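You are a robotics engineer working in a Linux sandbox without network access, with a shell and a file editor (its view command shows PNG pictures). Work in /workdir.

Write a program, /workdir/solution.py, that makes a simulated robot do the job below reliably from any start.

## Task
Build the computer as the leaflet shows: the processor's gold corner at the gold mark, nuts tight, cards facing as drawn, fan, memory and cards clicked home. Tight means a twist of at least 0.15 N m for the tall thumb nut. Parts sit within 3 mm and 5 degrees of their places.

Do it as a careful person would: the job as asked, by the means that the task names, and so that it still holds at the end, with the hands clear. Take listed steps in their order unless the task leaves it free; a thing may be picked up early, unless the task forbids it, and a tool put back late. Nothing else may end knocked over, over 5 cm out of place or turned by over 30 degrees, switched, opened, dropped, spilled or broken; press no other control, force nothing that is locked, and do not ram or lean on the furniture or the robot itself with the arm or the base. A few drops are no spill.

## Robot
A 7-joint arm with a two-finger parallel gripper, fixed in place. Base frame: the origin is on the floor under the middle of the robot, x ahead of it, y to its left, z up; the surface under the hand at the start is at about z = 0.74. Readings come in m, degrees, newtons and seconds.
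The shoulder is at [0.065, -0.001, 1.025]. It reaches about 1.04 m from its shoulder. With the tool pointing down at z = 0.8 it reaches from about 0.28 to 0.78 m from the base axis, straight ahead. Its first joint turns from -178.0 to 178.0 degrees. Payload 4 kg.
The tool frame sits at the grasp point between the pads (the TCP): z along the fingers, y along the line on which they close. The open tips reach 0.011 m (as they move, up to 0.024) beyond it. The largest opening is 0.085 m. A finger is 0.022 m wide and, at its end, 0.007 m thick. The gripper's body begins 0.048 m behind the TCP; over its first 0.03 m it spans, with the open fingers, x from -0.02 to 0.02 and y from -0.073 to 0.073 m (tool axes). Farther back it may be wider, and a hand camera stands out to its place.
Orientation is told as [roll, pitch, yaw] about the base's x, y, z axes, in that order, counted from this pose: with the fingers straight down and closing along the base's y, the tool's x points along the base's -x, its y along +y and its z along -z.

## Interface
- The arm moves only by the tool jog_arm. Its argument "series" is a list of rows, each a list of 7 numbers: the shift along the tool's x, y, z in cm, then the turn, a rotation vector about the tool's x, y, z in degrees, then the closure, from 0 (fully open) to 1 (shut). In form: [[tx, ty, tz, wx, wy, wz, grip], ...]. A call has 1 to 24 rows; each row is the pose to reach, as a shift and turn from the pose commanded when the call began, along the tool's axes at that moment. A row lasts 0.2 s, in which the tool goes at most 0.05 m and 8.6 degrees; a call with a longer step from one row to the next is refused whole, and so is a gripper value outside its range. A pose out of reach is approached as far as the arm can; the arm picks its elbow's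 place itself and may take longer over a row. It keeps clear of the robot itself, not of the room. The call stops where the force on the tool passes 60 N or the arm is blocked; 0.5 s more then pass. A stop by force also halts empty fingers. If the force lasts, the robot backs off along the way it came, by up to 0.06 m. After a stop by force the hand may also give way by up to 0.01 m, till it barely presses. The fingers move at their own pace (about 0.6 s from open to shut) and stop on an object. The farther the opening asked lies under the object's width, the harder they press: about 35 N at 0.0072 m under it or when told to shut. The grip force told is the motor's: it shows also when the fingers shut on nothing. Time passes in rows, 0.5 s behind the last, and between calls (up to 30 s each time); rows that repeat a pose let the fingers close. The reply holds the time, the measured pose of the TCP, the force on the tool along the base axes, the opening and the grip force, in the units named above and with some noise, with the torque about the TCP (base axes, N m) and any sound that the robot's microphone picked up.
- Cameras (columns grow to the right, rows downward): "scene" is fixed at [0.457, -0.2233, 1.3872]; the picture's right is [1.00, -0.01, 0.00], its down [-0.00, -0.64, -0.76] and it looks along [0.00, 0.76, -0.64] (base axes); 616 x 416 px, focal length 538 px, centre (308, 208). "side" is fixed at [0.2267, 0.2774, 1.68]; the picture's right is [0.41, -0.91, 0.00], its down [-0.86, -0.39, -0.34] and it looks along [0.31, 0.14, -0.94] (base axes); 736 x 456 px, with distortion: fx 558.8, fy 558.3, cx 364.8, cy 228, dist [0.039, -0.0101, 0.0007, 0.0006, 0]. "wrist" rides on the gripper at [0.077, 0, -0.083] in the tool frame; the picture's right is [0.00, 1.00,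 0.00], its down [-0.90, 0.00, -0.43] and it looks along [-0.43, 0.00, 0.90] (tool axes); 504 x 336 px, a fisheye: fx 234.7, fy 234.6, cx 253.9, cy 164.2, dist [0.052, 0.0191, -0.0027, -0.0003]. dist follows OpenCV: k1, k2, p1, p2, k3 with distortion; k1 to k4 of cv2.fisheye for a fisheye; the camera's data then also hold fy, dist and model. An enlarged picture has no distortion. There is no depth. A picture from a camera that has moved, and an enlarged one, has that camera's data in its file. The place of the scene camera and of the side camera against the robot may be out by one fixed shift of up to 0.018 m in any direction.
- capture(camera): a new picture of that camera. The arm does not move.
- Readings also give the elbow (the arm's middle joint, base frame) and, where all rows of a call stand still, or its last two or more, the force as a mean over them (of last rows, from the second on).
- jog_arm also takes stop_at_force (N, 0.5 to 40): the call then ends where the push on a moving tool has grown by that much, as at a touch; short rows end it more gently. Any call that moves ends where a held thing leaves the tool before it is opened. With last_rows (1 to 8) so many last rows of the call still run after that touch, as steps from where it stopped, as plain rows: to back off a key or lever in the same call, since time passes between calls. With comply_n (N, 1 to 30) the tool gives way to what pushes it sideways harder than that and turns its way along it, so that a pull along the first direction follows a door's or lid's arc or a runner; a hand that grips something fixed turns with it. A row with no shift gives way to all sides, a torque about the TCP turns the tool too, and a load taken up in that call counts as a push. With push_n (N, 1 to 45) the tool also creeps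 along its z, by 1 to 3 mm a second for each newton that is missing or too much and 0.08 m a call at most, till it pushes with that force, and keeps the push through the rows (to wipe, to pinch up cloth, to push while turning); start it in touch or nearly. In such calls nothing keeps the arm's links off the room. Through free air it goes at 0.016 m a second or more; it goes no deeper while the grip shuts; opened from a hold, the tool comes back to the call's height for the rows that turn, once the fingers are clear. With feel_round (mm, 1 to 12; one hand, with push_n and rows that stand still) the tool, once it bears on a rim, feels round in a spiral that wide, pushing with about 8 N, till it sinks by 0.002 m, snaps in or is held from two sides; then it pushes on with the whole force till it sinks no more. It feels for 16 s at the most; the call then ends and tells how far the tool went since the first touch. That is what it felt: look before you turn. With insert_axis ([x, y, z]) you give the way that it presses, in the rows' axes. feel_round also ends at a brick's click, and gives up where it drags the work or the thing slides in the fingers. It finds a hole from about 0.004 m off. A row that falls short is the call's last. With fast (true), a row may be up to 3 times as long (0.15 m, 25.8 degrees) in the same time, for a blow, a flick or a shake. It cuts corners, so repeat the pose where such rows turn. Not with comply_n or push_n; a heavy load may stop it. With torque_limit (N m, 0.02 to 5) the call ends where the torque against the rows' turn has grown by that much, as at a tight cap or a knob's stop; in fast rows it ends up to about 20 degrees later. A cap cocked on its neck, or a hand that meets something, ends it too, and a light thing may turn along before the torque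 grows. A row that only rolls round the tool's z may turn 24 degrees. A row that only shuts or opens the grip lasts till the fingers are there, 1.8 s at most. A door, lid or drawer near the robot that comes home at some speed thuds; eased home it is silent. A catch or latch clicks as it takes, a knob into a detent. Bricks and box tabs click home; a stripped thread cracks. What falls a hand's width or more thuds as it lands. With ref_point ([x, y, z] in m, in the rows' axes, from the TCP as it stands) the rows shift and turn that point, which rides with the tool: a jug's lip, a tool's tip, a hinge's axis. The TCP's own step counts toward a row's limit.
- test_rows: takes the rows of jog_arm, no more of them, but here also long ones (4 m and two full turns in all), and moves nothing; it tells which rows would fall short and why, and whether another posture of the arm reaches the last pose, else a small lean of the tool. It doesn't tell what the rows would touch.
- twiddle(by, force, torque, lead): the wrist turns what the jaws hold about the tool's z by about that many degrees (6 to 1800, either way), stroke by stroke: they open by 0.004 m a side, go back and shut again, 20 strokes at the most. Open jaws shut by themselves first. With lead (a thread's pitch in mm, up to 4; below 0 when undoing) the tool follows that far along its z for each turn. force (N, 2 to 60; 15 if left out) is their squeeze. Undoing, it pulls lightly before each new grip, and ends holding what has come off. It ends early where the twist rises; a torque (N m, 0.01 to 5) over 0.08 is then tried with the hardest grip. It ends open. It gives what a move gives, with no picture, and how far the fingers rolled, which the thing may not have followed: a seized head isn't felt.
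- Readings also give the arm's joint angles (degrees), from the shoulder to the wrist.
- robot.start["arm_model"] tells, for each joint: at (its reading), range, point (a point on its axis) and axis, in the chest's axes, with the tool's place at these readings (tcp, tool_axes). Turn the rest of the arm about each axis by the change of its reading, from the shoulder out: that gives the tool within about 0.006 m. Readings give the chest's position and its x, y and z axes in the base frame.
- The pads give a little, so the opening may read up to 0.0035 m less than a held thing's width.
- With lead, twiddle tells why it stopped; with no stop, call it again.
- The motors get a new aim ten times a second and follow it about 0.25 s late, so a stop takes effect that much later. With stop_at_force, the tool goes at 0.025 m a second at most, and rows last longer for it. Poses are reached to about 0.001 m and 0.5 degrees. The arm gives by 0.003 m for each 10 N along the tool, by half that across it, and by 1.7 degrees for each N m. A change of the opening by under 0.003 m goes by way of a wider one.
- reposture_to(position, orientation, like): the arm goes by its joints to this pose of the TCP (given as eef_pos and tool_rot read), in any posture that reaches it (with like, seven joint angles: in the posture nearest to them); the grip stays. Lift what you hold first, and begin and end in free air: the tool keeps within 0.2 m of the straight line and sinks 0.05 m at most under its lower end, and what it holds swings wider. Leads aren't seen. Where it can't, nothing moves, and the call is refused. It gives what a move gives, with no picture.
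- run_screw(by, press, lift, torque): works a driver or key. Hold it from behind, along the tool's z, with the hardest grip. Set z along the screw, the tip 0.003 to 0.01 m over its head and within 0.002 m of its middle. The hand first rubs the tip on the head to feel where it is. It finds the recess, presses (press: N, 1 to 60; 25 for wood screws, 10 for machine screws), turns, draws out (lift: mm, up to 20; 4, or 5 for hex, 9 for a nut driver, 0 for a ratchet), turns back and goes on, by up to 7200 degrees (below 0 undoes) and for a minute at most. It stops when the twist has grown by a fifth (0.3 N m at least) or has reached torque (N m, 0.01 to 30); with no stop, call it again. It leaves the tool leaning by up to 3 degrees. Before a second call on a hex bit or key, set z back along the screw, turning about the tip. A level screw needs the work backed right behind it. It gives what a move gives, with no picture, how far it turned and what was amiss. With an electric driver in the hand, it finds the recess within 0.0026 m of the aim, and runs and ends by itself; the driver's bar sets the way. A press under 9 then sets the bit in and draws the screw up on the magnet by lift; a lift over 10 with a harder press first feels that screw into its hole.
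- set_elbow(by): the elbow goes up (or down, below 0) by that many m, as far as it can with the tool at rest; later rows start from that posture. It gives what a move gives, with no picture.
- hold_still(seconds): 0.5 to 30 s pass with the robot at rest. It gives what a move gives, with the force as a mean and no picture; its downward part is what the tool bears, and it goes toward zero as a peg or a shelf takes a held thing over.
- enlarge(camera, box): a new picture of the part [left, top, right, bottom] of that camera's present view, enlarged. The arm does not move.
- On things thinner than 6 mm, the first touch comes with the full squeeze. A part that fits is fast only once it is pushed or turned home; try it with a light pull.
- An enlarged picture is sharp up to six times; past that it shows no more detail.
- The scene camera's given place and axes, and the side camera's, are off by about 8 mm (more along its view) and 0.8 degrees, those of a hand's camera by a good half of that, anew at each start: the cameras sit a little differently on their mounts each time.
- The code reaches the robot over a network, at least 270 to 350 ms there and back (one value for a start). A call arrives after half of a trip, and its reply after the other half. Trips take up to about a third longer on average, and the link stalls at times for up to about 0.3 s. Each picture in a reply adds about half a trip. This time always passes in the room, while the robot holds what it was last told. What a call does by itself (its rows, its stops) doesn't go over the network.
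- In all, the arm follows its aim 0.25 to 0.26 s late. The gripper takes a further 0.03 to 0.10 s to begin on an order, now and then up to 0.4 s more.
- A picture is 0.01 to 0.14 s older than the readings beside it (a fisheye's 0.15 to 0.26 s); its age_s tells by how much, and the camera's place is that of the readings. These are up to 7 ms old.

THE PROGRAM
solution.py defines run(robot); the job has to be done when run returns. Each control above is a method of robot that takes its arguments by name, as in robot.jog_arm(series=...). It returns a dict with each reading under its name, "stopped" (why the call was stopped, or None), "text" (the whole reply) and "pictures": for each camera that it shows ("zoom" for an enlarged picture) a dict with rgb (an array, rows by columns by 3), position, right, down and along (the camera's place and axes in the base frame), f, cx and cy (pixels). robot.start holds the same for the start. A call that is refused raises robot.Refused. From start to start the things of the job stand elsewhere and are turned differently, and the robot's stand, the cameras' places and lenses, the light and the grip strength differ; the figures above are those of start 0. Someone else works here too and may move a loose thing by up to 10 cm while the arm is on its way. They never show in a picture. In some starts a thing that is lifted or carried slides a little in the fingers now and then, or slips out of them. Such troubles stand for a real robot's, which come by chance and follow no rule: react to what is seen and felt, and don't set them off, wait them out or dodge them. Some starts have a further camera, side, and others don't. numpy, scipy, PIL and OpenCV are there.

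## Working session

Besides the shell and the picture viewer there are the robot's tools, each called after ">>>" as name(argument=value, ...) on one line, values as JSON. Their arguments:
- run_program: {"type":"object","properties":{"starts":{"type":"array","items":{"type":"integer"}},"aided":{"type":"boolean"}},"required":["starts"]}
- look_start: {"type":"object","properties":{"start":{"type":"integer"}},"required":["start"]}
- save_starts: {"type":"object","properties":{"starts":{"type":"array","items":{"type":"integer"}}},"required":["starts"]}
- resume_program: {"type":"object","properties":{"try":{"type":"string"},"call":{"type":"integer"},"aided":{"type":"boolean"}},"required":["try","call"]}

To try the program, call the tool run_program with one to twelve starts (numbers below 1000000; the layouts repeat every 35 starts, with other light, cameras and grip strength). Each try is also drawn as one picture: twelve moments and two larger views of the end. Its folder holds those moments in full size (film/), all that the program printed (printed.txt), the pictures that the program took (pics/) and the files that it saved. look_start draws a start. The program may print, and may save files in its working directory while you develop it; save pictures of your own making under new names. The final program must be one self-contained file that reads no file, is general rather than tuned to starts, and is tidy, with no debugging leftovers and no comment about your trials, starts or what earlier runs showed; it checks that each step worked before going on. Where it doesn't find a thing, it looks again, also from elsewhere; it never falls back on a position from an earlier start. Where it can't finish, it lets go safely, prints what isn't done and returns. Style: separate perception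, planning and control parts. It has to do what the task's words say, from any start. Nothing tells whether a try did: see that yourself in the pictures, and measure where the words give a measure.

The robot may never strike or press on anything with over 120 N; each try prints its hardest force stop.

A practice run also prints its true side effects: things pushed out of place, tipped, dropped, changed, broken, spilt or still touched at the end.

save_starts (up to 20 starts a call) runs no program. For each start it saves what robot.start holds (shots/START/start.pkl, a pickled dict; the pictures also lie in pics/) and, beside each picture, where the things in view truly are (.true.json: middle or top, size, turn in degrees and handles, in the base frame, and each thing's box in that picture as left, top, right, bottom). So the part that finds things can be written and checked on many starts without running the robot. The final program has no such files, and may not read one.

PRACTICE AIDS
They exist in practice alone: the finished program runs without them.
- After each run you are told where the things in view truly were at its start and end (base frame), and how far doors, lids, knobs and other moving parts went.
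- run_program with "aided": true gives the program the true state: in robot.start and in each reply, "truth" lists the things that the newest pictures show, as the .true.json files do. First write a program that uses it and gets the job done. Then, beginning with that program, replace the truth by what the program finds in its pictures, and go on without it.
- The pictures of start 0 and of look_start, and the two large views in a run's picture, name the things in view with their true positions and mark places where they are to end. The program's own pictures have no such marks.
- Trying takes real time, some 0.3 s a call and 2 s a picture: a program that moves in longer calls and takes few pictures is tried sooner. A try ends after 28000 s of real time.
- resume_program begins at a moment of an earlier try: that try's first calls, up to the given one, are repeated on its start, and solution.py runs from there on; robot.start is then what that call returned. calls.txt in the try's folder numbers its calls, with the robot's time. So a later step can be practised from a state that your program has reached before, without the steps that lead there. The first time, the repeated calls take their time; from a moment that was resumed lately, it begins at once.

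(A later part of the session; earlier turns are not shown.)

```bash
cd /workdir; cat src/c_fit.py src/d2_parts.py
```

```text
from a_geometry import *
#>>

# -------------------------------------------------------------- perception

def opponent(rgb):
    """Log brightness and two colour differences, in which light and colour cast are mere offsets."""
    log = np.log(rgb.astype('f4') + 20)
    return np.stack([log.mean(-1), 1.5 * (log[..., 0] - log[..., 1]), 1.5 * (log[..., 1] - log[..., 2])], -1)


def edge_field(image, blur):
    """The image's edges, spread by the blur, as vectors up to 127 long at twice the angle of their normals."""
    root = 16 * np.sqrt(image.astype('f4') + 10)
    dx, dy = (cv2.Sobel(root, cv2.CV_32F, *order) / 8 for order in ((1, 0), (0, 1)))
    doubled = ((dx + 1j * dy) ** 2).sum(-1)
    slope = 16 * np.sqrt(doubled)
    crest = cv2.Canny(slope.real.astype('i2'), slope.imag.astype('i2'), 30, 30, L2gradient=True) > 0
    doubled *= crest / (abs(doubled) + 25)
    spread = 2.5 * blur * cv2.GaussianBlur(np.dstack([doubled.real, doubled.imag]), (0, 0), blur)
    return (127 * spread / np.maximum(1, norm(spread, axis=-1, keepdims=True))).astype('i1')


def paint_field(colours, paint, blur=1):
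    """How much of the paint shows around each pixel, out of 255."""
    least, most = np.transpose([np.array(paint.hue) / 2, 255 * np.array(paint.saturation), 255 * np.array(paint.value)])
    mask = cv2.inRange(colours, least, most) | cv2.inRange(colours, least + [180, 0, 0], most + [180, 0, 0])
    return cv2.GaussianBlur(mask, (0, 0), blur)


class View:
    """A picture with its camera. told is the camera's pose as reported, pose the corrected one."""

    def __init__(self, picture):
        self.model, self.size = picture.get('model'), np.array(picture['rgb'].shape[1::-1])
        self.rgb = picture['rgb']  #dev
        self.focal = np.array([picture['f'], picture.get('fy', picture['f'])])
        self.centre = np.array([picture['cx'], picture['cy']]) - .5
        self.lens = np.array(picture.get('dist', ()))
        left, _, right = np.linalg.svd(np.array([picture[k] for k in ('right', 'down', 'along')]).T)
        self.told = self.pose = frame(1000 * np.array(picture['position']), left @ right)
        self.smooth = cv2.GaussianBlur(picture['rgb'], (0, 0), .7)
        self.field = cache(partial(edge_field, self.smooth))
        self.painted = lru_cache(4)(partial(paint_field, cv2.cvtColor(self.smooth, cv2.COLOR_RGB2HSV)))
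        self.depth = np.pad(np.full(self.size[::-1] - 4, np.inf, 'f2'), 2)  # how far each pixel sees

    def pixels(self, points):
        """Where points given in the camera's frame show."""
        if self.model == 'fisheye':
            angle = np.minimum(np.arctan2(norm(points[..., :2], axis=-1, keepdims=True), points[..., 2:]), 1.5)
            flat = unit(points[..., :2]) * angle * np.polyval([*self.lens[::-1], 1], angle ** 2)
        else:
            flat = points[..., :2] / np.maximum(points[..., 2:], 1)
            if self.lens.size:
                flat = flat * np.polyval([*self.lens[1::-1], 1], np.minimum((flat ** 2).sum(-1, keepdims=True), 1))
        return flat * self.focal + self.centre

    def project(self, points):
        return self.pixels(apply(inv(self.pose), points))

    def scale(self, point):
        """Pixels to the mm at this point."""
        return self.focal[0] / norm(self.pose[:3, 3] - point)

    def screened(self, things, grown):
        """This enlarged picture with the things in it known, so that nothing is sought in or behind them."""
        view = copy(self)
        view.depth = self.depth.copy()
        for thing in things:
            local = inv(self.pose) @ thing.pose
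            for solid in thing.shape.bodies:
                corners = apply(local, solid.corners)
                pixels, pad = self.pixels(corners), 2 * abs(grown) * self.focal / max(corners[:, 2].min(), 20)
                low, high = (np.clip(p, 0, self.size).astype(int) for p in (pixels.min(0) - pad, pixels.max(0) + pad))
                if corners[:, 2].max() < 1 or (high <= low).any():
                    continue
                grid = np.stack(np.meshgrid(*(np.arange(a, b, 2) + .5 for a, b in zip(low, high))), -1)
                rays = np.dstack([(grid - self.centre) / self.focal, np.ones(grid.shape[:2])]) @ local[:3, :3]
                patch = view.depth[low[1]:high[1], low[0]:high[0]]
                depth = solid.entry(inv(local)[:3, 3], rays, grown).repeat(2, 0).repeat(2, 1)
                np.minimum(patch, depth[:patch.shape[0], :patch.shape[1]], out=patch)
        return view

    def shows(self, points, margin=2):
        """Which points lie in the picture and are not behind a known thing."""
        local = apply(inv(self.pose), points)
        pixels = self.pixels(local)
        inside = ((pixels > margin) & (pixels < self.size - 1 - margin)).all(-1)
        column, row = np.clip(pixels.round(), 0, self.size - 1).astype(int).T
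        return inside & (local[..., 2] < self.depth[row, column])

    def sample(self, pixels, image=None):
        pixels = pixels.astype('f4')
        return cv2.remap(self.smooth if image is None else image, pixels[..., 0], pixels[..., 1],
                         cv2.INTER_CUBIC, borderMode=cv2.BORDER_REPLICATE).astype('f4')

    def edges(self, shape, pose, margin=2):
        """The shape's edge points in view: own coordinates, pixels, normals, and how much each counts."""
        points, ways, worth = shape.seen_from(apply(inv(pose), self.pose[:3, 3]))
        keep = self.shows(apply(pose, points), margin)
        pixels = self.project(apply(pose, points[keep]))
        along = self.project(apply(pose, points[keep] + .1 * ways[keep])) - pixels
        return points[keep], pixels, unit(along)[:, ::-1] * [-1, 1], worth[keep]


def match_edges(view, shape, pose, reach):
    """Pairs each edge point of the shape with the picture's edge within reach pixels of it."""
    points, pixels, normals, worth = view.edges(shape, pose, reach + 3)
    if not len(points):
        return points, pixels, normals, np.zeros(0)
    offsets, along = np.arange(-reach - 1, reach + 1.01, .5), normals[:, ::-1] * [1, -1]
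    line = pixels[:, None] + offsets[:, None] * normals[:, None]
    profile = sum(view.sample(line + k * along[:, None]) for k in (-1.5, 0, 1.5)) / 3
    slope = norm(profile[:, 2:] - profile[:, :-2], axis=2)
    before, peak, after, offsets = slope[:, :-2], slope[:, 1:-1], slope[:, 2:], offsets[2:-2]
    merit = np.where((peak > before) & (peak >= after) & (peak > 3),
                     np.sqrt(peak) * np.exp(-.5 * (offsets / (.6 * reach)) ** 2), 0)
    best = np.arange(len(points)), merit.argmax(1)
    before, peak, after = before[best], peak[best], after[best]
    offset = offsets[best[1]] + .25 * (before - after) / np.minimum(before - 2 * peak + after, -1e-6)
    weight = (merit[best] > 0) * np.minimum(peak, 20) / 20 * worth
    return points, pixels + (offset * (weight > 0))[:, None] * normals, normals, weight


def adjust(views, shape, pose, freedom, reaches=(12, 8, 6, 4, 3, 2), mount_freedom=()):
    """Moves the shape, and if asked the camera on its mount, till its edges lie on those in the views.

    The freedoms tell how far each of the six coordinates is expected to be out; one of 0 is held.
    Returns the pose, the camera's correction and the share of edge points that lie on an edge.
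    """
    freedom = np.r_[freedom, mount_freedom]
    stiffness, change = np.diag(1 / (freedom + 1e-6) ** 2), np.zeros(len(freedom))
    cameras, support = [view.pose for view in views], 0.

    def place(x):
        if len(mount_freedom):
            for view, camera in zip(views, cameras):
                view.pose = camera @ nudge(x[6:])
        return pose @ about(shape.middle, nudge(x[:6]))

    def misses(x):
        at = place(x)
        return np.concatenate([((view.project(apply(at, points)) - found) * normals).sum(1)
                               for view, (points, found, normals, _) in zip(views, pairs)])

    for reach in reaches:
        at = place(change)
        pairs = [match_edges(view, shape, at, reach) for view in views]
        strength, miss = np.concatenate([p[3] for p in pairs]), misses(change)
        if len(miss) < 20:
            support = 0.
            break
        slopes = np.stack([(misses(change + d) - miss) / .01 for d in .01 * np.eye(len(change))], 1)
        step = np.zeros(len(change))
        for k in range(8):
            weight = strength / (1 + ((miss + slopes @ step) / max(.5, .5 * reach * .7 ** k)) ** 2)
            step = -np.linalg.solve(slopes.T @ (slopes * weight[:, None]) + stiffness,
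                                    slopes.T @ (weight * miss) + stiffness @ change)
        change += step
        support = np.mean((strength > 0) & (abs(miss + slopes @ step) < 1.2))
    return place(change), nudge(np.r_[change[6:], np.zeros(6)]), support
from d1_board import *
#>>

RANDOM = np.random.default_rng(0)
SIGHTS = unit(lattice((-1, -1, -1), (1, 1, 1), 1 / 3)[abs(lattice((-1, -1, -1), (1, 1, 1), 1 / 3)).max(1) > .9])
SAMPLES, BATCH = 96, 5000
EDGE_DOUBT, PAINT_DOUBT, PAINT_WORTH = .25, .4, .25
SURE, LIKELY, POSSIBLE = .45, .38, .28  # merits of a match
FREE, UPRIGHT = np.ones(6), np.array([1., 1, 0, 0, 0, 1])


class Looks:
    """What a shape shows from each of the SIGHTS: samples of its edges, its paints and its surroundings."""

    def __init__(self, shape):
        self.shape = shape
        self.paints = list(dict.fromkeys(solid.paint for solid in shape.solids if solid.paint))
        self.points, self.ways, self.length = (np.array(c, 'f4') for c in zip(*map(self._edges, SIGHTS)))
        self.spots, self.paint, self.area, self.around = (np.array(c, 'f4') for c in zip(*map(self._faces, SIGHTS)))
        self.paint = self.paint.astype('i4')
        self.main_paint = np.array([np.bincount(paint).argmax() for paint in self.paint], 'i4')

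    @staticmethod
    def _picks(worth):
        shares = np.cumsum(worth)
        return np.searchsorted(shares, (np.arange(SAMPLES) + .5) / SAMPLES * shares[-1]), shares[-1] / SAMPLES

    def _edges(self, sight):
        points, ways, worth = self.shape.seen_from(self.shape.middle + 180 * sight)
        picks, each = self._picks(worth * self.shape.step)
        return points[picks].T, ways[picks].T, each

    def _faces(self, sight):
        shape, across = self.shape, np.linalg.svd(sight[None])[2][1:]
        eye = shape.middle + 180 * sight
        rays = lattice((-1, -1), (1, 1), 1 / 25) @ across * 1.05 * shape.radius - 180 * sight
        entries = np.array([solid.entry(eye, rays) for solid in shape.solids])
        first, reach = entries.argmin(0), entries.min(0)
        paint = np.array([self.paints.index(s.paint) if s.paint else 0 for s in shape.solids])[first]
        worth = np.array([s.paint.worth if s.paint else 0 for s in shape.solids])[first] * (reach < np.inf)
        picks, each = self._picks(worth * (1.05 * shape.radius / 25) ** 2)
        outwards = turn('z', np.arange(0, 360, 15))[:, 0, :2] @ across
        around = shape.corners[(shape.corners @ outwards.T).argmax(0)] + 10 * outwards
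        return (eye + rays * np.minimum(reach, 2)[:, None])[picks].T, paint[picks], each * PAINT_WORTH, around.T


looks_of = cache(Looks)


def evidence(views, shape, poses, grain, stride=1):
    """For each pose, how much in the views speaks for the shape being there, and how much could.

    Edges and paint count for it where they show and against it where they don't.
    What is hidden doesn't count, and neither does a paint that shows all round the shape too.
    """
    looks, (total, most) = looks_of(shape), np.zeros((2, len(poses)))
    for view in views:
        local = (inv(view.pose) @ poses).astype('f4')
        middles = local[:, :3, :3] @ shape.middle + local[:, :3, 3]
        near = np.flatnonzero((abs(view.pixels(middles) - view.size / 2) < .52 * view.size).all(1))
        if not len(near):
            continue
        axes, places = local[near, :3, :3], local[near, :3, 3:]
        sight = (-np.einsum('pi,pij->pj', middles[near], axes) @ SIGHTS.T).argmax(1)
        blur = max(1, round(.55 * grain * view.focal[0] / np.median(middles[near, 2])))

        def locate(samples):
            x, y, z = (axes @ samples[sight, :, ::stride] + places).swapaxes(0, 1)
            x, y = x / z, y / z
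            column, row = (np.clip(u * f + c + .5, 0, n - 1).astype('i4')
                           for u, f, c, n in zip((x, y), view.focal.tolist(), view.centre.tolist(), view.size.tolist()))
            index = row * view.size[0] + column
            depth = view.depth.take(index)
            return x, y, index, (z < depth, depth > 0)

        def count(found, seen, worth, doubt):
            shown, framed = seen
            total[near] += stride * worth * ((found - doubt) * shown).sum(1)
            most[near] += stride * worth * (1 - doubt) * np.maximum(shown.sum(1), .75 * framed.sum(1))

        x, y, index, seen = locate(looks.points)
        dx, dy, dz = (axes @ looks.ways[sight, :, ::stride]).swapaxes(0, 1)
        dx, dy, field = dx - x * dz, dy - y * dz, view.field(blur).reshape(-1, 2).take(index, 0)
        count(((dy * dy - dx * dx) * field[..., 0] - 2 * dx * dy * field[..., 1]) / (127 * (dx * dx + dy * dy) + 1e-9),
              seen, looks.length[sight], EDGE_DOUBT)
        if looks.paints:
            paints = np.stack([view.painted(paint, blur) for paint in looks.paints])
            common = paints.take(locate(looks.around)[2] + looks.main_paint[sight, None] * view.depth.size).mean(1) / 255
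            _, _, index, seen = locate(looks.spots)
            count(paints.take(index + looks.paint[sight, ::stride] * view.depth.size) / 255,
                  seen, looks.area[sight] * np.maximum(1 - 1.5 * common, 0), PAINT_DOUBT)
    return total, most


def distinct(kind, poses, scores, grain, count):
    """The best poses that differ from each other."""
    order = np.argsort(-scores)[:20 * count]
    cells = [apply(poses[order], [kind.shape.middle])[:, 0] / (2 * grain), 2 * poses[order, :3, 2]]
    cells += [2 * poses[order, :3, 0]] * bool(kind.symmetry)
    return poses[order[np.sort(np.unique(np.hstack(cells).round(), axis=0, return_index=True)[1])[:count]]]


def can_rest(shape, poses, relief):
    """In which poses the shape neither floats nor is sunk into the table."""
    poses = inv(relief.mat) @ poses
    low = (poses[:, 2, :3] @ shape.corners.T).min(1) + poses[:, 2, 3]
    return (low > TABLE_TOP - 4) & (low < relief.at(apply(poses, [shape.middle])[:, 0], int(shape.radius)) + 14)


def search(views, kind, relief, batches, freedom=FREE):
    """The part as the views show it, sought from these batches of poses by ever finer random steps."""
    shape, freedom = kind.shape, freedom * [1, 1, 1, 1, 1, kind.symmetry > 0]
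    levers = np.sqrt((shape.size ** 2).sum() - shape.size ** 2) / 3
    steps = freedom * np.r_[1, 1, 1, np.degrees(1 / levers)]
    turns = [turn(axis, angle) for axis, free in zip('xyz', freedom[3:]) if free
             for angle in ((90, 180, 270) if axis == 'z' and np.ptp(shape.size[:2]) < 1 else (180,))]
    poses, scores = np.zeros((0, 4, 4)), np.zeros(0)
    for batch in batches:
        scores = np.r_[scores, evidence(views, shape, np.array(batch), 3.5, 4)[0]]
        best = np.argsort(-scores)[:BATCH]
        poses, scores = np.r_[poses, batch][best], scores[best]
    for grain, count, stride, flipped in ((3.5, 300, 4, 8), (2.2, 90, 3, 4), (1.4, 24, 2, 2), (.8, 6, 1, 0)):
        poses = distinct(kind, poses, scores, grain, count)
        poses = np.concatenate([poses, *(poses[:flipped] @ about(shape.middle, flip) for flip in turns)])
        for _ in range(10):
            size = (len(poses), 12, 6)
            moves = steps * RANDOM.normal(size=size) * (RANDOM.random(size) < .45)
            moves *= np.exp(RANDOM.uniform(np.log(.2 * grain), np.log(3 + grain), (*size[:2], 1)))
            moves[:, 0] = 0
            tried = poses.repeat(12, 0) @ about(shape.middle, nudge(moves.reshape(-1, 6)))
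            scores = (evidence(views, shape, tried, grain, stride)[0] - 1e4 * ~can_rest(shape, tried, relief)).reshape(-1, 12)
            poses, scores = tried[12 * np.arange(len(poses)) + scores.argmax(1)], scores.max(1)
    return polish(views, kind, poses[scores.argmax()], freedom)


def polish(views, kind, pose, freedom):
    """The part with its edges laid exactly on those in the views."""
    pose = adjust(views, kind.shape, pose, 2 * freedom * [1, 1, 1, 1, 1, kind.symmetry > 0], (4, 3, 2))[0]
    total, most = evidence(views, kind.shape, pose[None], 1.5)
    return Part(kind, pose, float(total[0] / max(most[0], 40)))


def scatter(kind, relief, area, count, upright=False):
    """Batches of poses in which the part may rest within the area, which is given by two corners on the mat."""
    for _ in range(-int(-count // BATCH)):
        places, poses = RANDOM.uniform(*area, (BATCH, 2)), turn('z', RANDOM.uniform(0, 360, BATCH))
        floors = relief.at(places + RANDOM.normal(size=(BATCH, 2)) * (0 if upright else kind.shape.radius / 3))
        floors = floors + kind.perch * (RANDOM.random(BATCH) < .5) * (floors == 0)
        if not upright:
            shares = (.3, .32, .32, .06) if kind.height > 20 else (.84, .04, .04, .08)
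            leans = RANDOM.normal(size=(BATCH, 6)) * [0, 0, 0, 16, 6, 0] * (RANDOM.random((BATCH, 1)) < .7)
            poses = poses @ nudge(leans) @ turn('x', RANDOM.choice([0, 90, -90, 180], BATCH, p=shares))
        poses = poses @ shift(*-kind.shape.middle)
        low = (poses[:, 2, :3] @ kind.shape.corners.T).min(1) + poses[:, 2, 3]
        yield relief.mat @ frame(np.c_[places, floors - low]) @ poses


def sight(views, kind, relief, area):
    """The best match for a part of this kind within the area, as it was delivered or else any way up."""
    count = np.prod(area[1] - area[0]) / 2
    standing = search(views, kind.as_delivered, relief, scatter(kind.as_delivered, relief, area, count, True), UPRIGHT)
    standing.kind = kind
    if standing.merit > SURE and kind is not SINK:
        return standing
    fallen = search(views, kind, relief, chain(scatter(kind, relief, area, 2 * count), [[standing.pose]]))
    return fallen if fallen.merit > standing.merit + .05 else standing


def settle(views, part, level):
    """The part exactly upright and on the mat, the table or its stand, if that is about how it shows."""
    kind, foot = part.kind, part.middle[2] - part.shape.size[2] / 2 - level
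    floor = min((TABLE_TOP, 0, kind.perch), key=lambda floor: abs(foot - floor))
    if tilt_of(part.pose) > 5 or abs(foot - floor) > 1.8:
        return part
    pose = shift(*part.middle - [0, 0, foot - floor]) @ turn('z', yaw_of(part.pose)) @ shift(*-part.shape.middle)
    return polish(views, kind, pose, UPRIGHT)


def along_fins(views, pose):
    """The heat sink's pose, with y along its fins."""
    top = apply(pose, lattice((-15, -15, 24), (15, 15, 24), 1 / 3)).reshape(91, 91, 3)
    stripes = sum(np.array([abs(np.diff(view.sample(view.project(top)), axis=axis)).mean() for axis in (0, 1)])
                  for view in views)
    return pose @ turn('z', 90 * (stripes[0] > stripes[1]))


def gold_mark(views, socket):
    """The socket's pose, turned by quarter turns so that the gold mark lies off its corner at -x, -y."""
    patch, poses = lattice((-31, -31, 0), (-25, -25, 0), 1), socket @ turn('z', (0, 90, 180, 270))
    gold = [np.mean([view.sample(view.project(points)[None], view.painted(MARK)) for view in views]) / 255
            for points in apply(poses, patch)]
    if max(gold) < .15 or max(gold) < 2 * sorted(gold)[-2]:
        raise Setback('no gold mark shows')
    return poses[np.argmax(gold)]


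def looks_empty(views, place, radius):
    """Whether some view shows nothing but plain mat around the place."""
    points = lattice(place - [radius, radius, 0], place + [radius, radius, 0], 2)
    return any(view.sample(view.project(points)[None], norm(view.field(2) / 127, axis=-1)).mean() < .03
               for view in views if view.shows(points).all())
```

```bash
cd /workdir; cat src/e_plan.py src/e2_grips.py
```

```text
from b_kit import *
#>>

# ---------------------------------------------------------------- planning

def tool_pose(place, yaw, lean=(0., 0.)):
    """The tool pointing down, turned by yaw, then leaned by a level rotation vector."""
    return shift(*place) @ nudge([0, 0, 0, *lean, 0]) @ turn('z', yaw) @ FLIP


def yaw_and_lean(tool):
    back = -tool[:3, 2]
    lean = unit(np.cross(UP, back))[:2] * np.degrees(np.arccos(np.clip(back[2], -1, 1)))
    return yaw_of(nudge([0, 0, 0, *-lean, 0]) @ tool @ FLIP), lean


class Reach:
    """What the arm can reach with its elbow up, from the robot's own account of its joints."""

    def __init__(self, start):
        model = start['arm_model']
        joints = 1000 * (np.array(model['point']) + start['chest position'])
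        self.shoulder = np.r_[joints[0, :2], joints[1, 2]]
        self.upper, self.fore = norm(joints[3] - joints[1]), norm(joints[5] - joints[3])
        self.span = self.upper + self.fore - 14
        self.hand = norm(1000 * (np.array(model['tcp']) - model['point'][5]))

    def wrist(self, tool):
        return apply(tool, [0, 0, -self.hand]) - self.shoulder

    def azimuth(self, tool):
        return float(np.degrees(np.arctan2(*self.wrist(tool)[1::-1])))

    def roll(self, tool):
        """About what the last joint reads at this pose."""
        return float(wrap(180 - self.azimuth(tool) + yaw_and_lean(tool)[0]))

    def allows(self, tool):
        wrist = self.wrist(tool)
        span, out = norm(wrist), norm(wrist[:2])
        if not (290 < span < self.span and out > 200 and abs(self.roll(tool)) < 150):
            return False
        pitch = np.arctan2(wrist[2], out) - np.arccos((span ** 2 + self.fore ** 2 - self.upper ** 2)
                                                      / (2 * span * self.fore))
        forearm = np.r_[wrist[:2] / out * np.cos(pitch), np.sin(pitch)]
        return bool(forearm @ tool[:3, 2] > np.cos(np.radians(108)))

    def outward(self, place):
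        return np.r_[unit(place[:2] - self.shoulder[:2]), 0]

    def leaned(self, tool, pivot=None):
        """The pose, leaned about the pivot as little as brings the wrist within reach."""
        pivot = tool[:3, 3] if pivot is None else pivot
        axis = np.cross(self.outward(pivot), UP)
        for angle in range(50):
            pose = about(pivot, nudge([0, 0, 0, *(angle * axis)])) @ tool
            if norm(self.wrist(pose)) < self.span - 2:
                break
        return pose

    def drawn_in(self, tool):
        """The pose, shifted towards the robot as little as brings the wrist within reach."""
        while norm(self.wrist(tool)) > self.span - 4 and norm(self.wrist(tool)[:2]) > 200:
            tool = shift(*(-2 * self.outward(tool[:3, 3]))) @ tool
        return tool

    def facing(self, place, roll, lean=(0., 0.)):
        """The tool at this place, turned so that the last joint reads about roll."""
        return tool_pose(place, roll - 180 + self.azimuth(tool_pose(place, 0, lean)), lean)

    def tidy(self, tool):
        """A pose at the same place that is well within the last joint's range."""
        return self.facing(tool[:3, 3], np.clip(self.roll(tool), -130, 130), yaw_and_lean(tool)[1])

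    def line(self, start, goal, roll, step):
        """Poses from start to goal that turn the way the last joint allows, and its reading at the goal."""
        (yaw, lean), (goal_yaw, goal_lean) = yaw_and_lean(start), yaw_and_lean(goal)
        swing = wrap(self.azimuth(goal) - self.azimuth(start))
        spin = wrap(goal_yaw - yaw)
        spin += 360 * round((self.roll(goal) - (roll + spin - swing)) / 360)
        way = goal[:3, 3] - start[:3, 3]
        count = int(max(norm(way) / step, np.hypot(spin, 1.3 * norm(goal_lean - lean)) / 7.5)) + 1
        return [tool_pose(start[:3, 3] + share * way, yaw + share * spin, lean + share * (goal_lean - lean))
                for share in np.arange(1, count + 1) / count], roll + spin - swing


def lowest(tool, opening):
    """The height of the hand's lowest point."""
    return apply(tool, hand_shape(round(opening)).corners)[:, 2].min()


def viewpoint(reach, mount, target, distance, roll, clear_of, slant=0., aside=0.):
    """A pose from which the camera sees the target past the open fingers, with the hand above clear_of."""
    sight = apply(frame(axes=mount[:3, :3]), [0, -np.sin(np.radians(12)), np.cos(np.radians(12))])
    while True:
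        tool = reach.facing(target, roll) @ turn('y', slant) @ shift(*-(mount[:3, 3] + distance * sight + [0, aside, 0]))
        tool = reach.leaned(tool, target)
        if lowest(tool, WIDEST) >= clear_of:
            return tool
        distance += 10
from e_plan import *
from d2_parts import RANDOM
#>>

@dataclass(eq=False)
class Pinch:
    """Two opposite faces by which the fingers can take a part."""
    origin: np.ndarray  # the point between the pads, in the part's frame; y is the closing line
    width: float
    face: np.ndarray  # points of the faces, in that frame
    bite: float  # how far the tips go beyond the point
    spare: float  # how much wider the fingers come
    firm: bool  # whether the part can be fitted like this

    @property
    def opening(self):
        return min(self.width + self.spare, WIDEST)

    def stance(self, lean, side):
        """The tool's pose in the part's frame."""
        return (self.origin @ turn('y', lean) @ turn('z', side) @ FLIP
                @ shift(z=self.bite - tip_depth(self.width)))

    def grasp(self, stances):
        """The area of a face that the pad covers in each stance."""
        face = apply(np.linalg.inv(stances) @ self.origin, self.face)
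        return ((abs(face[..., 0]) < 9.3) & (abs(tip_depth(self.width) - 19 - face[..., 2]) < 17.3)).sum(-1) * .5


def pinches(point, width, across, along, bite, spare, turns=(0,), firm=True, tipped=0):
    face = lattice((across[0], 0, along[0]), (across[1], 0, along[1]), .5 ** .5)
    return [Pinch(shift(*point) @ turn('z', angle) @ turn('x', tipped), width, face, bite, spare, firm)
            for angle in turns]


def by_the_ends(kind, thickness):
    length, half = kind.shape.size[0], (kind.height - 5) / 2
    return pinches((0, 0, -half), length, (-thickness / 2, thickness / 2), (-half, half), 9, 9, (90,), False)


def by_top_and_contacts(kind):
    half = np.ptp(kind.contacts.corners[:, 0]) / 2
    return pinches(kind.foot + [0, 0, kind.height / 2], kind.height, (-half, half), (-.8, .8), 9, 10, firm=False, tipped=90)


PINCHES = {
    PROCESSOR: pinches((0, 0, -2.5), 37.5, (-18, 18), (-3.6, 2.5), 2, 14, (0, 90)),
    SINK: pinches((0, 0, 15), 54.9, (-12, 12), (-15, 9), 10, 17, (0, 90)),
    NUT: (pinches((0, 0, -5.9), 22.2, (-3, 3), (-5.9, 5.9), 7, 13, range(0, 180, 30))
          + pinches((0, 0, -35), 12.2, (-2, 2), (-7, 7), 5, 7, (0, 90), False)),
    FAN: pinches((0, 0, -5.5), 50.1, (-22, 22), (-8, 4), 5.5, 13, (0, 90)),
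    MEMORY: pinches((0, 0, -10), 6, (-33, 33), (-15, 9), 10, 7) + by_the_ends(MEMORY, 5),
    BLUE: pinches((0, 0, -13), 8.1, (-13, 13), (-24, 12), 13, 8) + by_the_ends(BLUE, 7),
    RED: pinches((-6, -5.35, -15), 12.5, (-38, 54), (-35, 11), 15, 8) + by_top_and_contacts(RED),
    PURPLE: (pinches((0, -2, -12), 5.7, (-8, 8), (-20, 9), 12, 7) + by_the_ends(PURPLE, 1.6)
             + pinches((0, -2.8, -24.7), 26, (-2, 2), (-7, 7), 6, 9, (90,), False)),
    YELLOW: (pinches((-12, -2, -12), 5.7, (-13, 45), (-9.7, 9.6), 11, 7) + by_the_ends(YELLOW, 1.6)
             + by_top_and_contacts(YELLOW) + pinches((0, -3.8, -33), 69, (-3, 3), (-6, 6), 6, 9, (90,), False))}
YIELDS = lattice((-30, 0, -14), (30, 0, 0), 1)  # ways to take less of the part, in the tool's frame
YIELDS = YIELDS[np.isin(abs(YIELDS[:, 0]), (0, 2, 4, 6, 9, 12, 17, 23, 30))]


@dataclass(frozen=True)
class Fit:
    """How a part goes into a place. Heights count from where it ends."""
    hover: float  # it is eased in from here
    caught: float = -np.inf  # it is in if it comes to rest below this
    rim: float = np.inf  # or this much lower than nearby
    push: float = 0.  # or if this force clicks it home


IN_THE_OPEN, IN_HOLDER = Fit(10, np.inf), Fit(9, 1.6, 3)
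SEATINGS = {PROCESSOR: Fit(8, 1.5, 1.6), SINK: Fit(15, 3, 6), NUT: Fit(13, 6.2, 1.6), FAN: Fit(10, push=25),
            MEMORY: Fit(11, push=33), **dict.fromkeys((BLUE, RED, PURPLE, YELLOW), Fit(11, push=28))}


@dataclass(eq=False)
class Place:
    """Where a part may be put."""
    pose: np.ndarray
    fit: Fit
    cost: float = 0.
    is_seat: bool = False


@dataclass(eq=False)
class Transfer:
    """How a part is taken, and where it goes."""
    part: Part
    pinch: Pinch
    held: np.ndarray  # the part's pose in the tool's frame
    goal: Place

    @property
    def release(self):
        return self.pinch.opening if self.goal.fit is IN_THE_OPEN else min(self.pinch.width + 6, WIDEST)


class Bench:
    """Where the mat, the board, the parts and their stands are."""

    def __init__(self, board):
        self.mat, self.board, self.parts, self.stands = board, board, [], []

    @property
    def level(self):
        return self.mat[2, 3]

    @property
    def ceiling(self):
        """A height that is over everything."""
        return max([self.level + 90] + [apply(part.pose, part.shape.corners)[:, 2].max() + 12 for part in self.parts])

    def on_mat(self, point):
        return apply(inv(self.mat), point)[:2]

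    def floors(self):
        return [Thing(MAT, self.mat), Thing(BOARD, self.board)]

    def fixtures(self):
        return [Thing(SOCKETS, self.board), Thing(FITTINGS, self.board),
                *(Thing(stand.kind.stand, stand.pose) for stand in self.stands)]

    def ground(self):
        """All that a part may lie on."""
        return Relief(self.mat, self.floors() + self.fixtures() + self.parts)

    def relief(self, but=None):
        """All that the hand has to keep clear of."""
        return Relief(self.mat, [*self.floors(), *self.fixtures(), Thing(LEAFLET, self.mat @ BEHIND_MAT),
                                 *(part for part in self.parts if part is not but)])

    def on_stand(self, part):
        foot = apply(part.pose, part.kind.foot)[2] - self.level
        return part.kind.stand is not None and tilt_of(part.pose) < 1 and abs(foot - part.kind.perch) < .5

    def add(self, part):
        """Notes where the part is, and with it its stand."""
        self.parts.append(part)
        if self.on_stand(part):
            self.stands = [stand for stand in self.stands if stand.kind is not part.kind
                           or norm(stand.middle - part.middle) > 12] + [replace(part)]

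    def occupant(self, kind, seat):
        """The part of this kind that was put into this seat of the board, if there is one."""
        return next((part for part in self.parts if part.seated and part.kind is kind
                     and norm((part.pose - self.board @ seat)[:3, 3]) < 5), None)

    def shift_board(self, board):
        for part in self.parts:
            if part.seated:
                part.pose = board @ inv(self.board) @ part.pose
        self.board = board


class Planner:
    """Finds how the hand can bring a part into its seat, if need be by way of other places."""

    def __init__(self, reach, bench, part, variety=0.):
        self.reach, self.bench, self.part, self.variety = reach, bench, part, variety
        self.relief = bench.relief(but=part)

    def seats(self, seat):
        kind = self.part.kind
        places = [Place(seat @ turn('z', angle), SEATINGS[kind], is_seat=True)
                  for angle in range(0, 360, int(kind.symmetry or 30))]
        for place in places:
            off = gap(place.pose, self.part.pose)
            place.cost = norm(off[3:]) / (1 if norm(off[:2]) < 5 else 20)
        return places

    def in_holders(self, end, turned, length):
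        """Places where the card, turned like this, stands with an end of this length in a free holder."""
        places = [Place(stand.pose @ shift(*stand.kind.foot) @ turn('z', yaw) @ turned @ shift(*-np.array(end)),
                        IN_HOLDER, 15 * (np.ptp(stand.kind.contacts.corners[:, 0]) < length + 3))
                  for stand in self.bench.stands for yaw in (0, 180)
                  if stand.kind.contacts and np.ptp(stand.kind.contacts.corners[:, 0]) >= length]
        skin = self.part.shape.skin
        over = skin[apply(turned, skin - end)[:, 2] > 6]
        return [place for place in places if self.relief.room(place.pose[None], over, 2)[0] > 0]

    def on_spots(self, spots, tipped, step):
        """Places where the part, tipped like this, rests on the mat, a step of yaw apart."""
        shape = self.part.shape
        poses = turn('z', np.arange(0, 360, step)) @ tipped @ shift(*-shape.middle)
        poses = [shift(*spot) @ raised(pose, -apply(pose, shape.corners)[:, 2].min()) for spot in spots for pose in poses]
        return [Place(pose, IN_THE_OPEN) for pose in poses if self.relief.room(pose[None], shape.skin, 3)[0] > -3]

    def stages(self, seat, spots):
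        """The places for the part in groups, each group a move farther from the seat."""
        kind = self.part.kind
        if not kind.contacts:
            on_side = turn('y', 80 if kind is NUT else 90)
            return [self.seats(seat), self.on_spots(spots, np.eye(4), 30), self.on_spots(spots, on_side, 45)]
        half, height = kind.shape.size[0] / 2, kind.height - 5
        on_end = [place for side in (-1, 1) if kind in (RED, YELLOW)
                  for place in self.in_holders((side * half, 0, -height / 2), turn('y', 90 * side), height)]
        return [self.seats(seat), self.in_holders(kind.foot, np.eye(4), np.ptp(kind.contacts.corners[:, 0])),
                on_end, [place for tilt in (90, -90) for place in self.on_spots(spots, turn('x', tilt), 45)]]

    def first_move(self, stages, part=None):
        """The transfer to the earliest stage that can be reached and from where the way leads on, or None."""
        part = part or self.part
        for k, places in enumerate(stages):
            for transfer in islice(self.transfers(part, places), 16):
                if k == 0 or self.first_move(stages[:k], replace(part, pose=transfer.goal.pose)):
                    return transfer
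        return None

    def can_work_at(self, tool, slack=0.):
        """Whether the arm gets to the pose and can rise from it; slack is a lean that would do no harm."""
        return all(self.reach.allows(shift(*(-5.4 * slack * self.reach.outward(tool[:3, 3]))) @ raised(tool, height))
                   for height in (0, 35))

    @staticmethod
    def strain(tools):
        """How awkward each pose of the tool is; infinite if it leans too far or the fingers close uphill."""
        lean, uphill = np.degrees(np.arccos(np.clip(-tools[..., 2, 2], -1, 1))), abs(tools[..., 2, 1])
        return np.where((lean > 76) | (uphill > .5), np.inf, lean / 2 + lean ** 2 / 70 + 60 * uphill)

    @staticmethod
    def room(relief, tool, opening, margin):
        """The room under the hand for each of the YIELDS."""
        cloud = hand_shape(round(opening)).skin
        points = apply(inv(relief.mat) @ tool, cloud)
        return relief.room(tool @ frame(YIELDS), cloud[points[:, 2] - relief.at(points, 36) < 13], margin)

    def crowding(self, tool, opening):
        """For each of the YIELDS, what it costs that the hand comes near other things; infinite if it meets them."""
        near = [self.room(self.relief, tool, opening, margin) < .3 for margin in (1, 3, 5)]
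        return np.where(near[0], np.inf, 9. * near[1] + 5. * near[2])

    def transfers(self, part, places):
        """The easiest way to each of the places that the part can be brought to, the easiest first."""
        if not places:
            return
        seating = places[0].is_seat
        leans = range(-180, 180, 5) if not seating else (0,) if part.kind is NUT else range(-35, 36, 5)
        grips = [(pinch, pinch.stance(lean, side)) for pinch in PINCHES[part.kind] if pinch.firm or not seating
                 for lean in leans for side in (0, 180)]
        stances = np.array([stance for _, stance in grips])
        costs = (self.strain(part.pose @ stances) + self.variety * RANDOM.random(len(grips))
                 + np.array([self.strain(place.pose @ stances) + place.cost for place in places]))
        with_part = Relief(self.bench.mat, [part], self.relief.heights)

        @cache
        def taking(i):
            pinch, stance = grips[i]
            tool = part.pose @ stance
            if not self.can_work_at(tool):
                return np.inf
            area, whole = pinch.grasp(stance @ frame(YIELDS)), pinch.grasp(pinch.stance(0, 0)[None])[0]
            cost = np.where(area < 4, np.inf, 100 * (1 - np.sqrt(np.minimum(area / whole, 1))))
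            cost += 1.5 * abs(YIELDS[:, 0]) - .5 * YIELDS[:, 2] + .03 * abs(self.reach.roll(tool))
            cost[self.room(with_part, tool, pinch.opening, 1) < .3] = np.inf
            return cost + np.maximum(self.crowding(tool, pinch.opening), self.crowding(tool, pinch.width))

        def settled(bound):
            """The ways found so far that no grip costing at least the bound could better."""
            return [best.pop(k)[1] for k in sorted(best, key=lambda k: best[k][0]) if best[k][0] <= bound]

        best, least = {}, np.full(len(places), np.inf)
        for k, i in zip(*np.unravel_index(np.argsort(costs, axis=None)[:np.isfinite(costs).sum()], costs.shape)):
            yield from settled(costs[k, i])
            (pinch, stance), tool = grips[i], places[k].pose @ grips[i][1]
            if costs[k, i] + np.min(taking(i)) >= least[k] or not self.can_work_at(tool, slack=2):
                continue
            transfer = Transfer(part, pinch, None, places[k])
            cost = costs[k, i] + taking(i) + .03 * abs(self.reach.roll(tool))
            cost += self.crowding(raised(tool, 2.5 if seating else -1.5), transfer.release)
            if cost.min() < least[k]:
                least[k] = cost.min()
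                best[k] = least[k], replace(transfer, held=inv(stance @ shift(*YIELDS[cost.argmin()])))
        yield from settled(np.inf)

    def shove(self):
        """Where the shut fingers begin and end a push that brings the part more into the open, or None."""
        part, relief, hand = self.part, self.relief, hand_shape(0).skin
        alone, steps, options = Relief(self.bench.mat, [part]), np.arange(0, 41, 4), []
        for heading in yaw_of(self.bench.board) + np.arange(0, 360, 15):
            way = turn('z', heading)[:3, 0]
            slides = frame(steps[:, None] * way)
            room = relief.room(slides @ part.pose, part.shape.skin, 0)
            slides = slides[np.logical_and.accumulate(room > min(room[0], 0) - 2.5)]
            there = apply(inv(relief.mat) @ slides[-1] @ part.pose, part.shape.skin)
            if len(slides) < 4 or relief.at(there.mean(0)) < min(0, relief.at(self.bench.on_mat(part.middle))):
                continue
            behind = part.middle + (((apply(part.pose, part.shape.skin) - part.middle) @ way).min() - 14) * way
            for yaw in heading + np.arange(0, 360, 90):
                stroke = np.r_[slides, slides[-1:] @ shift(*4 * way)] @ tool_pose(behind, yaw)
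                stroke = raised(stroke, 1.5 - relief.room(stroke, hand, 2).min())
                bite = -alone.room(stroke[:4], hand, 0).min()
                if bite > 2 and all(map(self.can_work_at, stroke[[0, -1]])):
                    cost = relief.at(there, 15).mean() - len(slides) / 2 - min(bite, 6) + self.variety * RANDOM.random() / 3
                    options.append((cost, stroke[0], stroke[-1]))
        return min(options, key=lambda option: option[0])[1:] if options else None
```

```bash
cd /workdir; cat src/f_arm.py src/d1_board.py dev/hooks.py exp/mix.py exp/goon.py build.py
```

```text
from e_plan import *
#>>

# ----------------------------------------------------------------- control

class Arm:
    """Moves the tool along poses given in the base frame."""

    def __init__(self, robot):
        self.robot, self.reach, self.sounds = robot, Reach(robot.start), ''
        self._read(robot.start)
        self.aim, self.doubt = self.pose, 1.
        self.closure = float(np.clip(1 - self.opening / WIDEST, 0, 1))

    def _read(self, reply):
        self.reply, self.joints = reply, np.array(reply['joint angles'])
        axes = Rotation.from_euler('xyz', reply['tool_rot'], degrees=True).as_matrix()
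        self.pose = frame(1000 * np.array(reply['eef_pos']), axes) @ FLIP
        self.opening = 1000 * reply['opening']
        self.force = np.array(reply.get('mean force', reply['force']))
        self.sounds += str(reply.get('heard') or '')

    def _call(self, name, **arguments):
        try:
            self._read(getattr(self.robot, name)(**arguments))
        except self.robot.Refused as refusal:
            raise Setback(f'the robot refused a move ({refusal})') from refusal
        return self.reply['stopped']

    def command(self, name, **arguments):
        """Runs one of the robot's own routines; returns why it stopped, if it did."""
        stopped = self._call(name, **arguments)
        self.aim, self.doubt = self.pose, 1.
        return stopped

    def jog(self, poses, opening=None, at_rest=True, **options):
        """One call with a row for each pose; returns why it stopped, if it did.

        Rows count from the commanded pose, which the robot doesn't tell. The aim is an
        estimate of it, drawn towards the measured pose whenever the arm rests freely.
        """
        if opening is not None:
            self.closure = float(np.clip(1 - opening / WIDEST, 0, 1))
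        steps = [gap(self.aim, pose) for pose in poses]
        stopped = self._call('jog_arm', series=[[*(step[:3] / 10).tolist(), *step[3:].tolist(), self.closure]
                                                for step in steps], **options)
        off = gap(poses[-1], self.pose)
        self.doubt += .02 + ((norm(steps[-1][:3]) + 3 * norm(steps[-1][3:])) / 100) ** 2
        free = at_rest and norm(self.force) < 4
        if stopped or 'push_n' in options or free and abs(off).max() > 3:
            self.aim, self.doubt = self.pose, 1.
        elif free:
            self.doubt /= self.doubt + 1
            self.aim = poses[-1] @ nudge(self.doubt * off)
        else:
            self.aim = poses[-1]
        if stopped and 'left the tool' in stopped:
            raise Setback('the part slipped out of the fingers')
        return stopped

    def follow(self, goals, opening=None, step=40., **options):
        """Goes through the goals on straight lines; returns why it stopped, if it did."""
        poses, at, roll = [], self.aim, self.joints[6]
        for goal in goals:
            line, roll = self.reach.line(at, goal, roll, step)
            poses, at = poses + line, goal
        poses += [at] * (2 if step > 10 else 1 if step > 2 else 0)
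        while poses:
            count = min(24, len(poses))
            while norm(gap(self.aim, poses[count - 1])[3:]) > 165:
                count -= 1
            stopped = self.jog(poses[:count], opening, count == len(poses), **options)
            if stopped:
                return stopped
            poses = poses[count:]
        return None

    def move(self, *goals, opening=None, step=40., **options):
        """Like follow, where the way should be free."""
        stopped = self.follow(goals, opening, step, **options)
        if stopped:
            raise Setback(f'the arm stopped on its way ({stopped.split(";")[0]})')

    def grip(self, opening):
        self.jog([self.aim], opening)

    def press(self, force):
        """Presses straight down, giving way sideways, and then takes the pressure off again."""
        self.jog([self.aim] * 18, push_n=force, comply_n=2, insert_axis=(-self.aim[2, :3]).tolist())
        note('pressed', self.force)  #dev
        self.ease()

    def ease(self):
        """Gives way till the tool bears next to nothing."""
        for _ in range(10):
            if norm(self.force) < 2.5:
                break
            self.jog([shift(*(.4 * self.force)) @ self.aim] * 3, at_rest=False)
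            note('  ease', self.force)  #dev
        self.aim, self.doubt = self.pose, 1.

    def straighten(self):
        """Brings the elbow up over the line from the shoulder to the hand."""
        if self.joints[1] < 0 or abs(self.joints[2]) > 40:
            goal = self.reach.tidy(self.pose)
            self.command('reposture_to', position=(goal[:3, 3] / 1000).tolist(),
                         orientation=Rotation.from_matrix((goal @ FLIP)[:3, :3]).as_euler('xyz', degrees=True).tolist(),
                         like=[self.reach.azimuth(goal), 25., 0., 80., 0., 75., self.reach.roll(goal)])
from c_fit import *
from b_kit import *
#>>

def board_pattern():
    """The board from above at 1 mm a pixel, with zero mean."""
    x, y = np.meshgrid(*[np.arange(-150, 151)] * 2)
    paint = np.tile(np.float32((20, 65, 45)), (*x.shape, 1))
    patches = [(slot, colour) for slots, colour in SLOTS.values() for slot in slots]
    patches += [((0, 32, 47, 47), SLOTS['white'][1]), ((0, 32, 38, 38), SLOTS['yellow'][1])]
    for (x0, y0, length, width), colour in patches:
        paint[(abs(x - x0) < length / 2) & (abs(y - y0) < width / 2)] = colour
    pattern, inside = opponent(cv2.GaussianBlur(paint, (0, 0), 2.5)), (abs(x) < 103) & (abs(y) < 88)
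    return (pattern - pattern[inside].mean(0)) * inside[..., None]


def spot_board(view, around, span, yaws, grain):
    """Correlates the board's pattern with the picture laid flat. Returns the score and the board's pose."""
    steps = np.arange(-span - 150, span + 150, grain)
    x, y = np.meshgrid(around[0] + steps, around[1] + steps)
    pixels = view.project(np.stack([x, y, np.full(x.shape, around[2] + SLOT_TOP - 2)], -1))
    flat = opponent(view.sample(pixels, cv2.GaussianBlur(view.smooth, (0, 0), 1)))
    window, size, pattern = (int(190 / grain) | 1,) * 2, int(300 / grain) | 1, board_pattern()
    contrast = window[0] * np.sqrt((cv2.blur(flat ** 2, window) - cv2.blur(flat, window) ** 2).sum(-1).clip(0) + .03)
    inner, best = np.s_[size // 2:-(size // 2), size // 2:-(size // 2)], (-1., None)
    for yaw in yaws:
        warp = cv2.getRotationMatrix2D((150, 150), -float(yaw), 1 / grain) + [0, 0, size // 2 - 150]
        template = cv2.warpAffine(pattern, warp, (size, size))
        score = cv2.matchTemplate(flat, template / np.linalg.norm(template), cv2.TM_CCORR) / contrast[inner]
        at = np.unravel_index(score.argmax(), score.shape)
        if score[at] > best[0]:
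            best = score[at], shift(x[inner][at], y[inner][at], around[2]) @ turn('z', yaw)
    return best


def calibrate(views, board):
    """The board's pose and the correction of the camera's reported pose, from views at several angles."""
    corners = np.array([(90 * i, 70 * j, SLOT_TOP) for i, j in CORNERS])
    guesses = [spot_board(view, board[:3, 3], 30, yaw_of(board) + np.arange(-5, 6), 1.5)[1] for view in views]

    def misses(x):
        points = apply(board @ nudge([*x[:3], 0, 0, x[3]]), corners)
        return np.r_[np.ravel([view.pixels(apply(inv(view.told @ nudge(x[4:])), points)) - pixels
                               for view, pixels in seen]), .02 * x[4:]]

    for _ in range(2):
        seen = []
        for view, guess in zip(views, guesses):
            starts = (adjust([view], SOCKETS, raised(guess, height), (5, 5, 10, 2, 2, 2))[0] for height in (-8, -4, 0, 4, 8))
            pose, _, support = max((adjust([view], BOARD, start, (2, 2, 3, 1, 1, 1), reaches=(4, 3, 2)) for start in starts),
                                   key=lambda fit: fit[2])
            if support > .6:
                seen.append((view, view.project(apply(pose, corners))))
        if len(seen) < 4:
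            raise Setback('the board is not clear in enough views')
        x = least_squares(misses, np.zeros(10), loss='soft_l1').x
        for view in views:
            view.pose = view.told @ nudge(x[4:])
        board, more, support = adjust(views, BOARD, board @ nudge([*x[:3], 0, 0, x[3]]),
                                      (2, 2, 2, 0, 0, 1), (4, 3, 2, 2), (2, 2, 2, 1, 1, 1))
        guesses = [board] * len(views)
    note('calibrated', gap(np.eye(4), board), gap(np.eye(4), nudge(x[4:]) @ more), support)  #dev
    if support < .8:
        raise Setback('the views of the board disagree')
    return board, nudge(x[4:]) @ more


class Eye:
    """The wrist camera."""

    def __init__(self, robot, arm):
        self.robot, self.arm = robot, arm
        self.whole = View(robot.capture(camera='wrist')['pictures']['wrist'])
        self.mount, self.correction = inv(arm.pose) @ self.whole.told, np.eye(4)

    def look(self, target, radius):
        """An enlarged picture of what lies within the radius of the target, with the hand in it known."""
        local = apply(inv(self.arm.pose @ self.mount @ self.correction), target)
        half = np.clip(self.whole.focal[0] * np.arctan(radius / norm(local)), 42, 160)
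        centre = np.clip(self.whole.pixels(local), half, self.whole.size - half)
        corners = [int(c) for c in (*(centre - half), *(centre + half))]
        view = View(self.robot.enlarge(camera='wrist', box=corners)['pictures']['zoom'])
        view.pose, view.tool = view.told @ self.correction, view.told @ inv(self.mount)
        return view.screened([Thing(Shape(hand_shape(round(self.arm.opening)).solids[:-1]), view.tool)], .7)

# ---- development hooks
import pickle as _pk, time as _tm, os as _os, random as _rnd
WATCH = {}
_LOG = open('log.txt', 'w', buffering=1)
np.set_printoptions(precision=1, suppress=True, linewidth=250)
def _fmt(x):
    if isinstance(x, (float, np.floating)): return f'{x:.2f}'
    if isinstance(x, str): return x.replace('\n', '; ')[:300]
    return str(x)
def note(*a):
    print(f"[{WATCH.get('n', 0)} {WATCH.get('t', 0):.0f}s]", *map(_fmt, a), file=_LOG)
def check(part):
    T = [t for t in WATCH.get('truth') or () if part.kind.name in t['name']]
    if T:
        t = min(T, key=lambda t: norm(1000 * np.array(t['centre']) - part.middle))
        note('  true off', part.middle - 1000 * np.array(t['centre']), 'tilt', tilt_of(part.pose), t['tilt'])
def practice(hand): pass
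def choose(steps): return steps
def watch(robot):
    _os.makedirs('shots', exist_ok=True)
    class W:
        start, Refused = robot.start, robot.Refused
        def __getattr__(s, k):
            def call(**kw):
                r = getattr(robot, k)(**kw); WATCH['n'] = WATCH.get('n', 0) + 1; WATCH['t'] = r.get('time_s', WATCH.get('t', 0))
                if r.get('heard'): note('  heard', r['heard'])
                if r.get('stopped') and 'as much as was asked' not in r['stopped'] and k != 'twiddle': note('  stopped', k, r['stopped'])
                if k == 'enlarge' and 'scout' in WATCH:
                    h, sc = WATCH.get('hand'), WATCH['scout']; L = h and h.load; b = sc.bench; WATCH['truth'] = r.get('truth')
                    _pk.dump(dict(pic=r['pictures']['zoom'], HE=sc.eye.correction, mount=sc.eye.mount, opening=WATCH['arm'].opening, board=b.board, mat=b.mat, truth=r.get('truth'),
                                  load=L and (L.part.kind.name, L.held, L.pinch.width), parts=[(p.kind.name, p.pose, p.seated, p.merit) for p in b.parts],
                                  stands=[(p.kind.name, p.pose) for p in b.stands]), open(f"shots/{WATCH['n']}.pkl", 'wb'))
                    if L and r.get('truth'):
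                        T = WATCH['arm'].pose; m = apply(T @ L.held, L.part.kind.shape.middle)
                        t = min(r['truth'], key=lambda t: norm(1000 * np.array(t['centre']) - m))
                        note('  in hand', t['name'][:6], T[:3, :3].T @ (1000 * np.array(t['centre']) - m), 'tilt', t['tilt'], tilt_of(T @ L.held))
                return r
            return call
    WATCH['save'] = lambda: print('time', WATCH['t'], 'calls', WATCH['n'], 'cpu', round(_tm.process_time()))
    return W()
START = int(_os.getcwd().split('start')[-1].split('_')[0]) if 'start' in _os.getcwd() else -1
LIMIT = 3300
_note0 = note
def note(*a):
    _note0(*a)
    if WATCH.get('t', 0) > LIMIT and a and a[0] in ('SETBACK', 'tap', 'seek'): raise RuntimeError('time limit')

WATCH['go on'] = True
LIMIT = 1100
PLAN = {143: (0, 1, 6, 11, 12, 13, 14), 156: (14, 13, 12, 11, 7, 8), 163: (7, 8, 9, 10, 11, 13), 173: (0, 1, 2), 
        174: (11, 12, 13), 175: (11, 12, 13), 176: (11, 12, 13), 177: (11, 13, 14),
        178: (0, 1, 2), 179: (0, 1, 3), 180: (0, 1, 6, 7, 8), 181: (0, 1, 7, 12, 14)}
def choose(steps): return [steps[i] for i in PLAN[START]]
DROPS = {174: {RED: (None, 9)}, 175: {RED: (None, 16), YELLOW: (None, 12)}, 176: {RED: (None, 25), BLUE: (None, 20)}, 177: {RED: (None, 12), PURPLE: (None, 14)},
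         178: {NUT: ((-53, 20), 45)}, 179: {NUT: ((53, 30), 40), PROCESSOR: ((-20, -10), 35)}, 180: {FAN: ((-60, 10), 60), MEMORY: ((-55, 30), 45)}, 181: {BLUE: ((55, 20), 60), SINK: ((-20, -20), 45)}}
def practice(hand):
    arm, kind = hand.arm, hand.load.part.kind
    if START in (143, 156) and kind is not MEMORY: hand.squeeze = 8 if kind is FAN else 11
    if kind in DROPS.get(START, {}):
        xy, h = DROPS[START].pop(kind)
        if xy is None: hand.lift(arm.aim[2, 3] + h)
        else:
            low = apply(hand.carried, kind.shape.corners)[:, 2].min(); mid = apply(hand.carried, kind.shape.middle)
            to = apply(hand.bench.board, [*xy, h]); hand.travel(arm.reach.leaned(arm.reach.tidy(shift(*(to - mid)[:2], to[2] - low) @ arm.aim)))
        note('PRACTICE DROP', kind.name); hand.let_go(); hand.bench.parts[-1].merit = 0.; arm.grip(WIDEST if xy is None else hand.width + 20)
        raise Setback('practice drop')

WATCH['go on'] = True
import glob,sys
dev='dev' in sys.argv; out=''
for f in sorted(glob.glob('/workdir/src/*.py')):
    s=open(f).read(); out+=('\n' if out else '')+s.split('#>>\n')[-1]
if dev: out+=''.join(open(f).read() for f in ['/workdir/dev/hooks.py',*sys.argv[2:]])
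else: out=''.join(l for l in out.splitlines(True) if not l.rstrip().endswith('#dev'))
open('/workdir/solution.py','w').write(out); compile(out,'solution.py','exec'); print(len(out.splitlines()),'lines')
```

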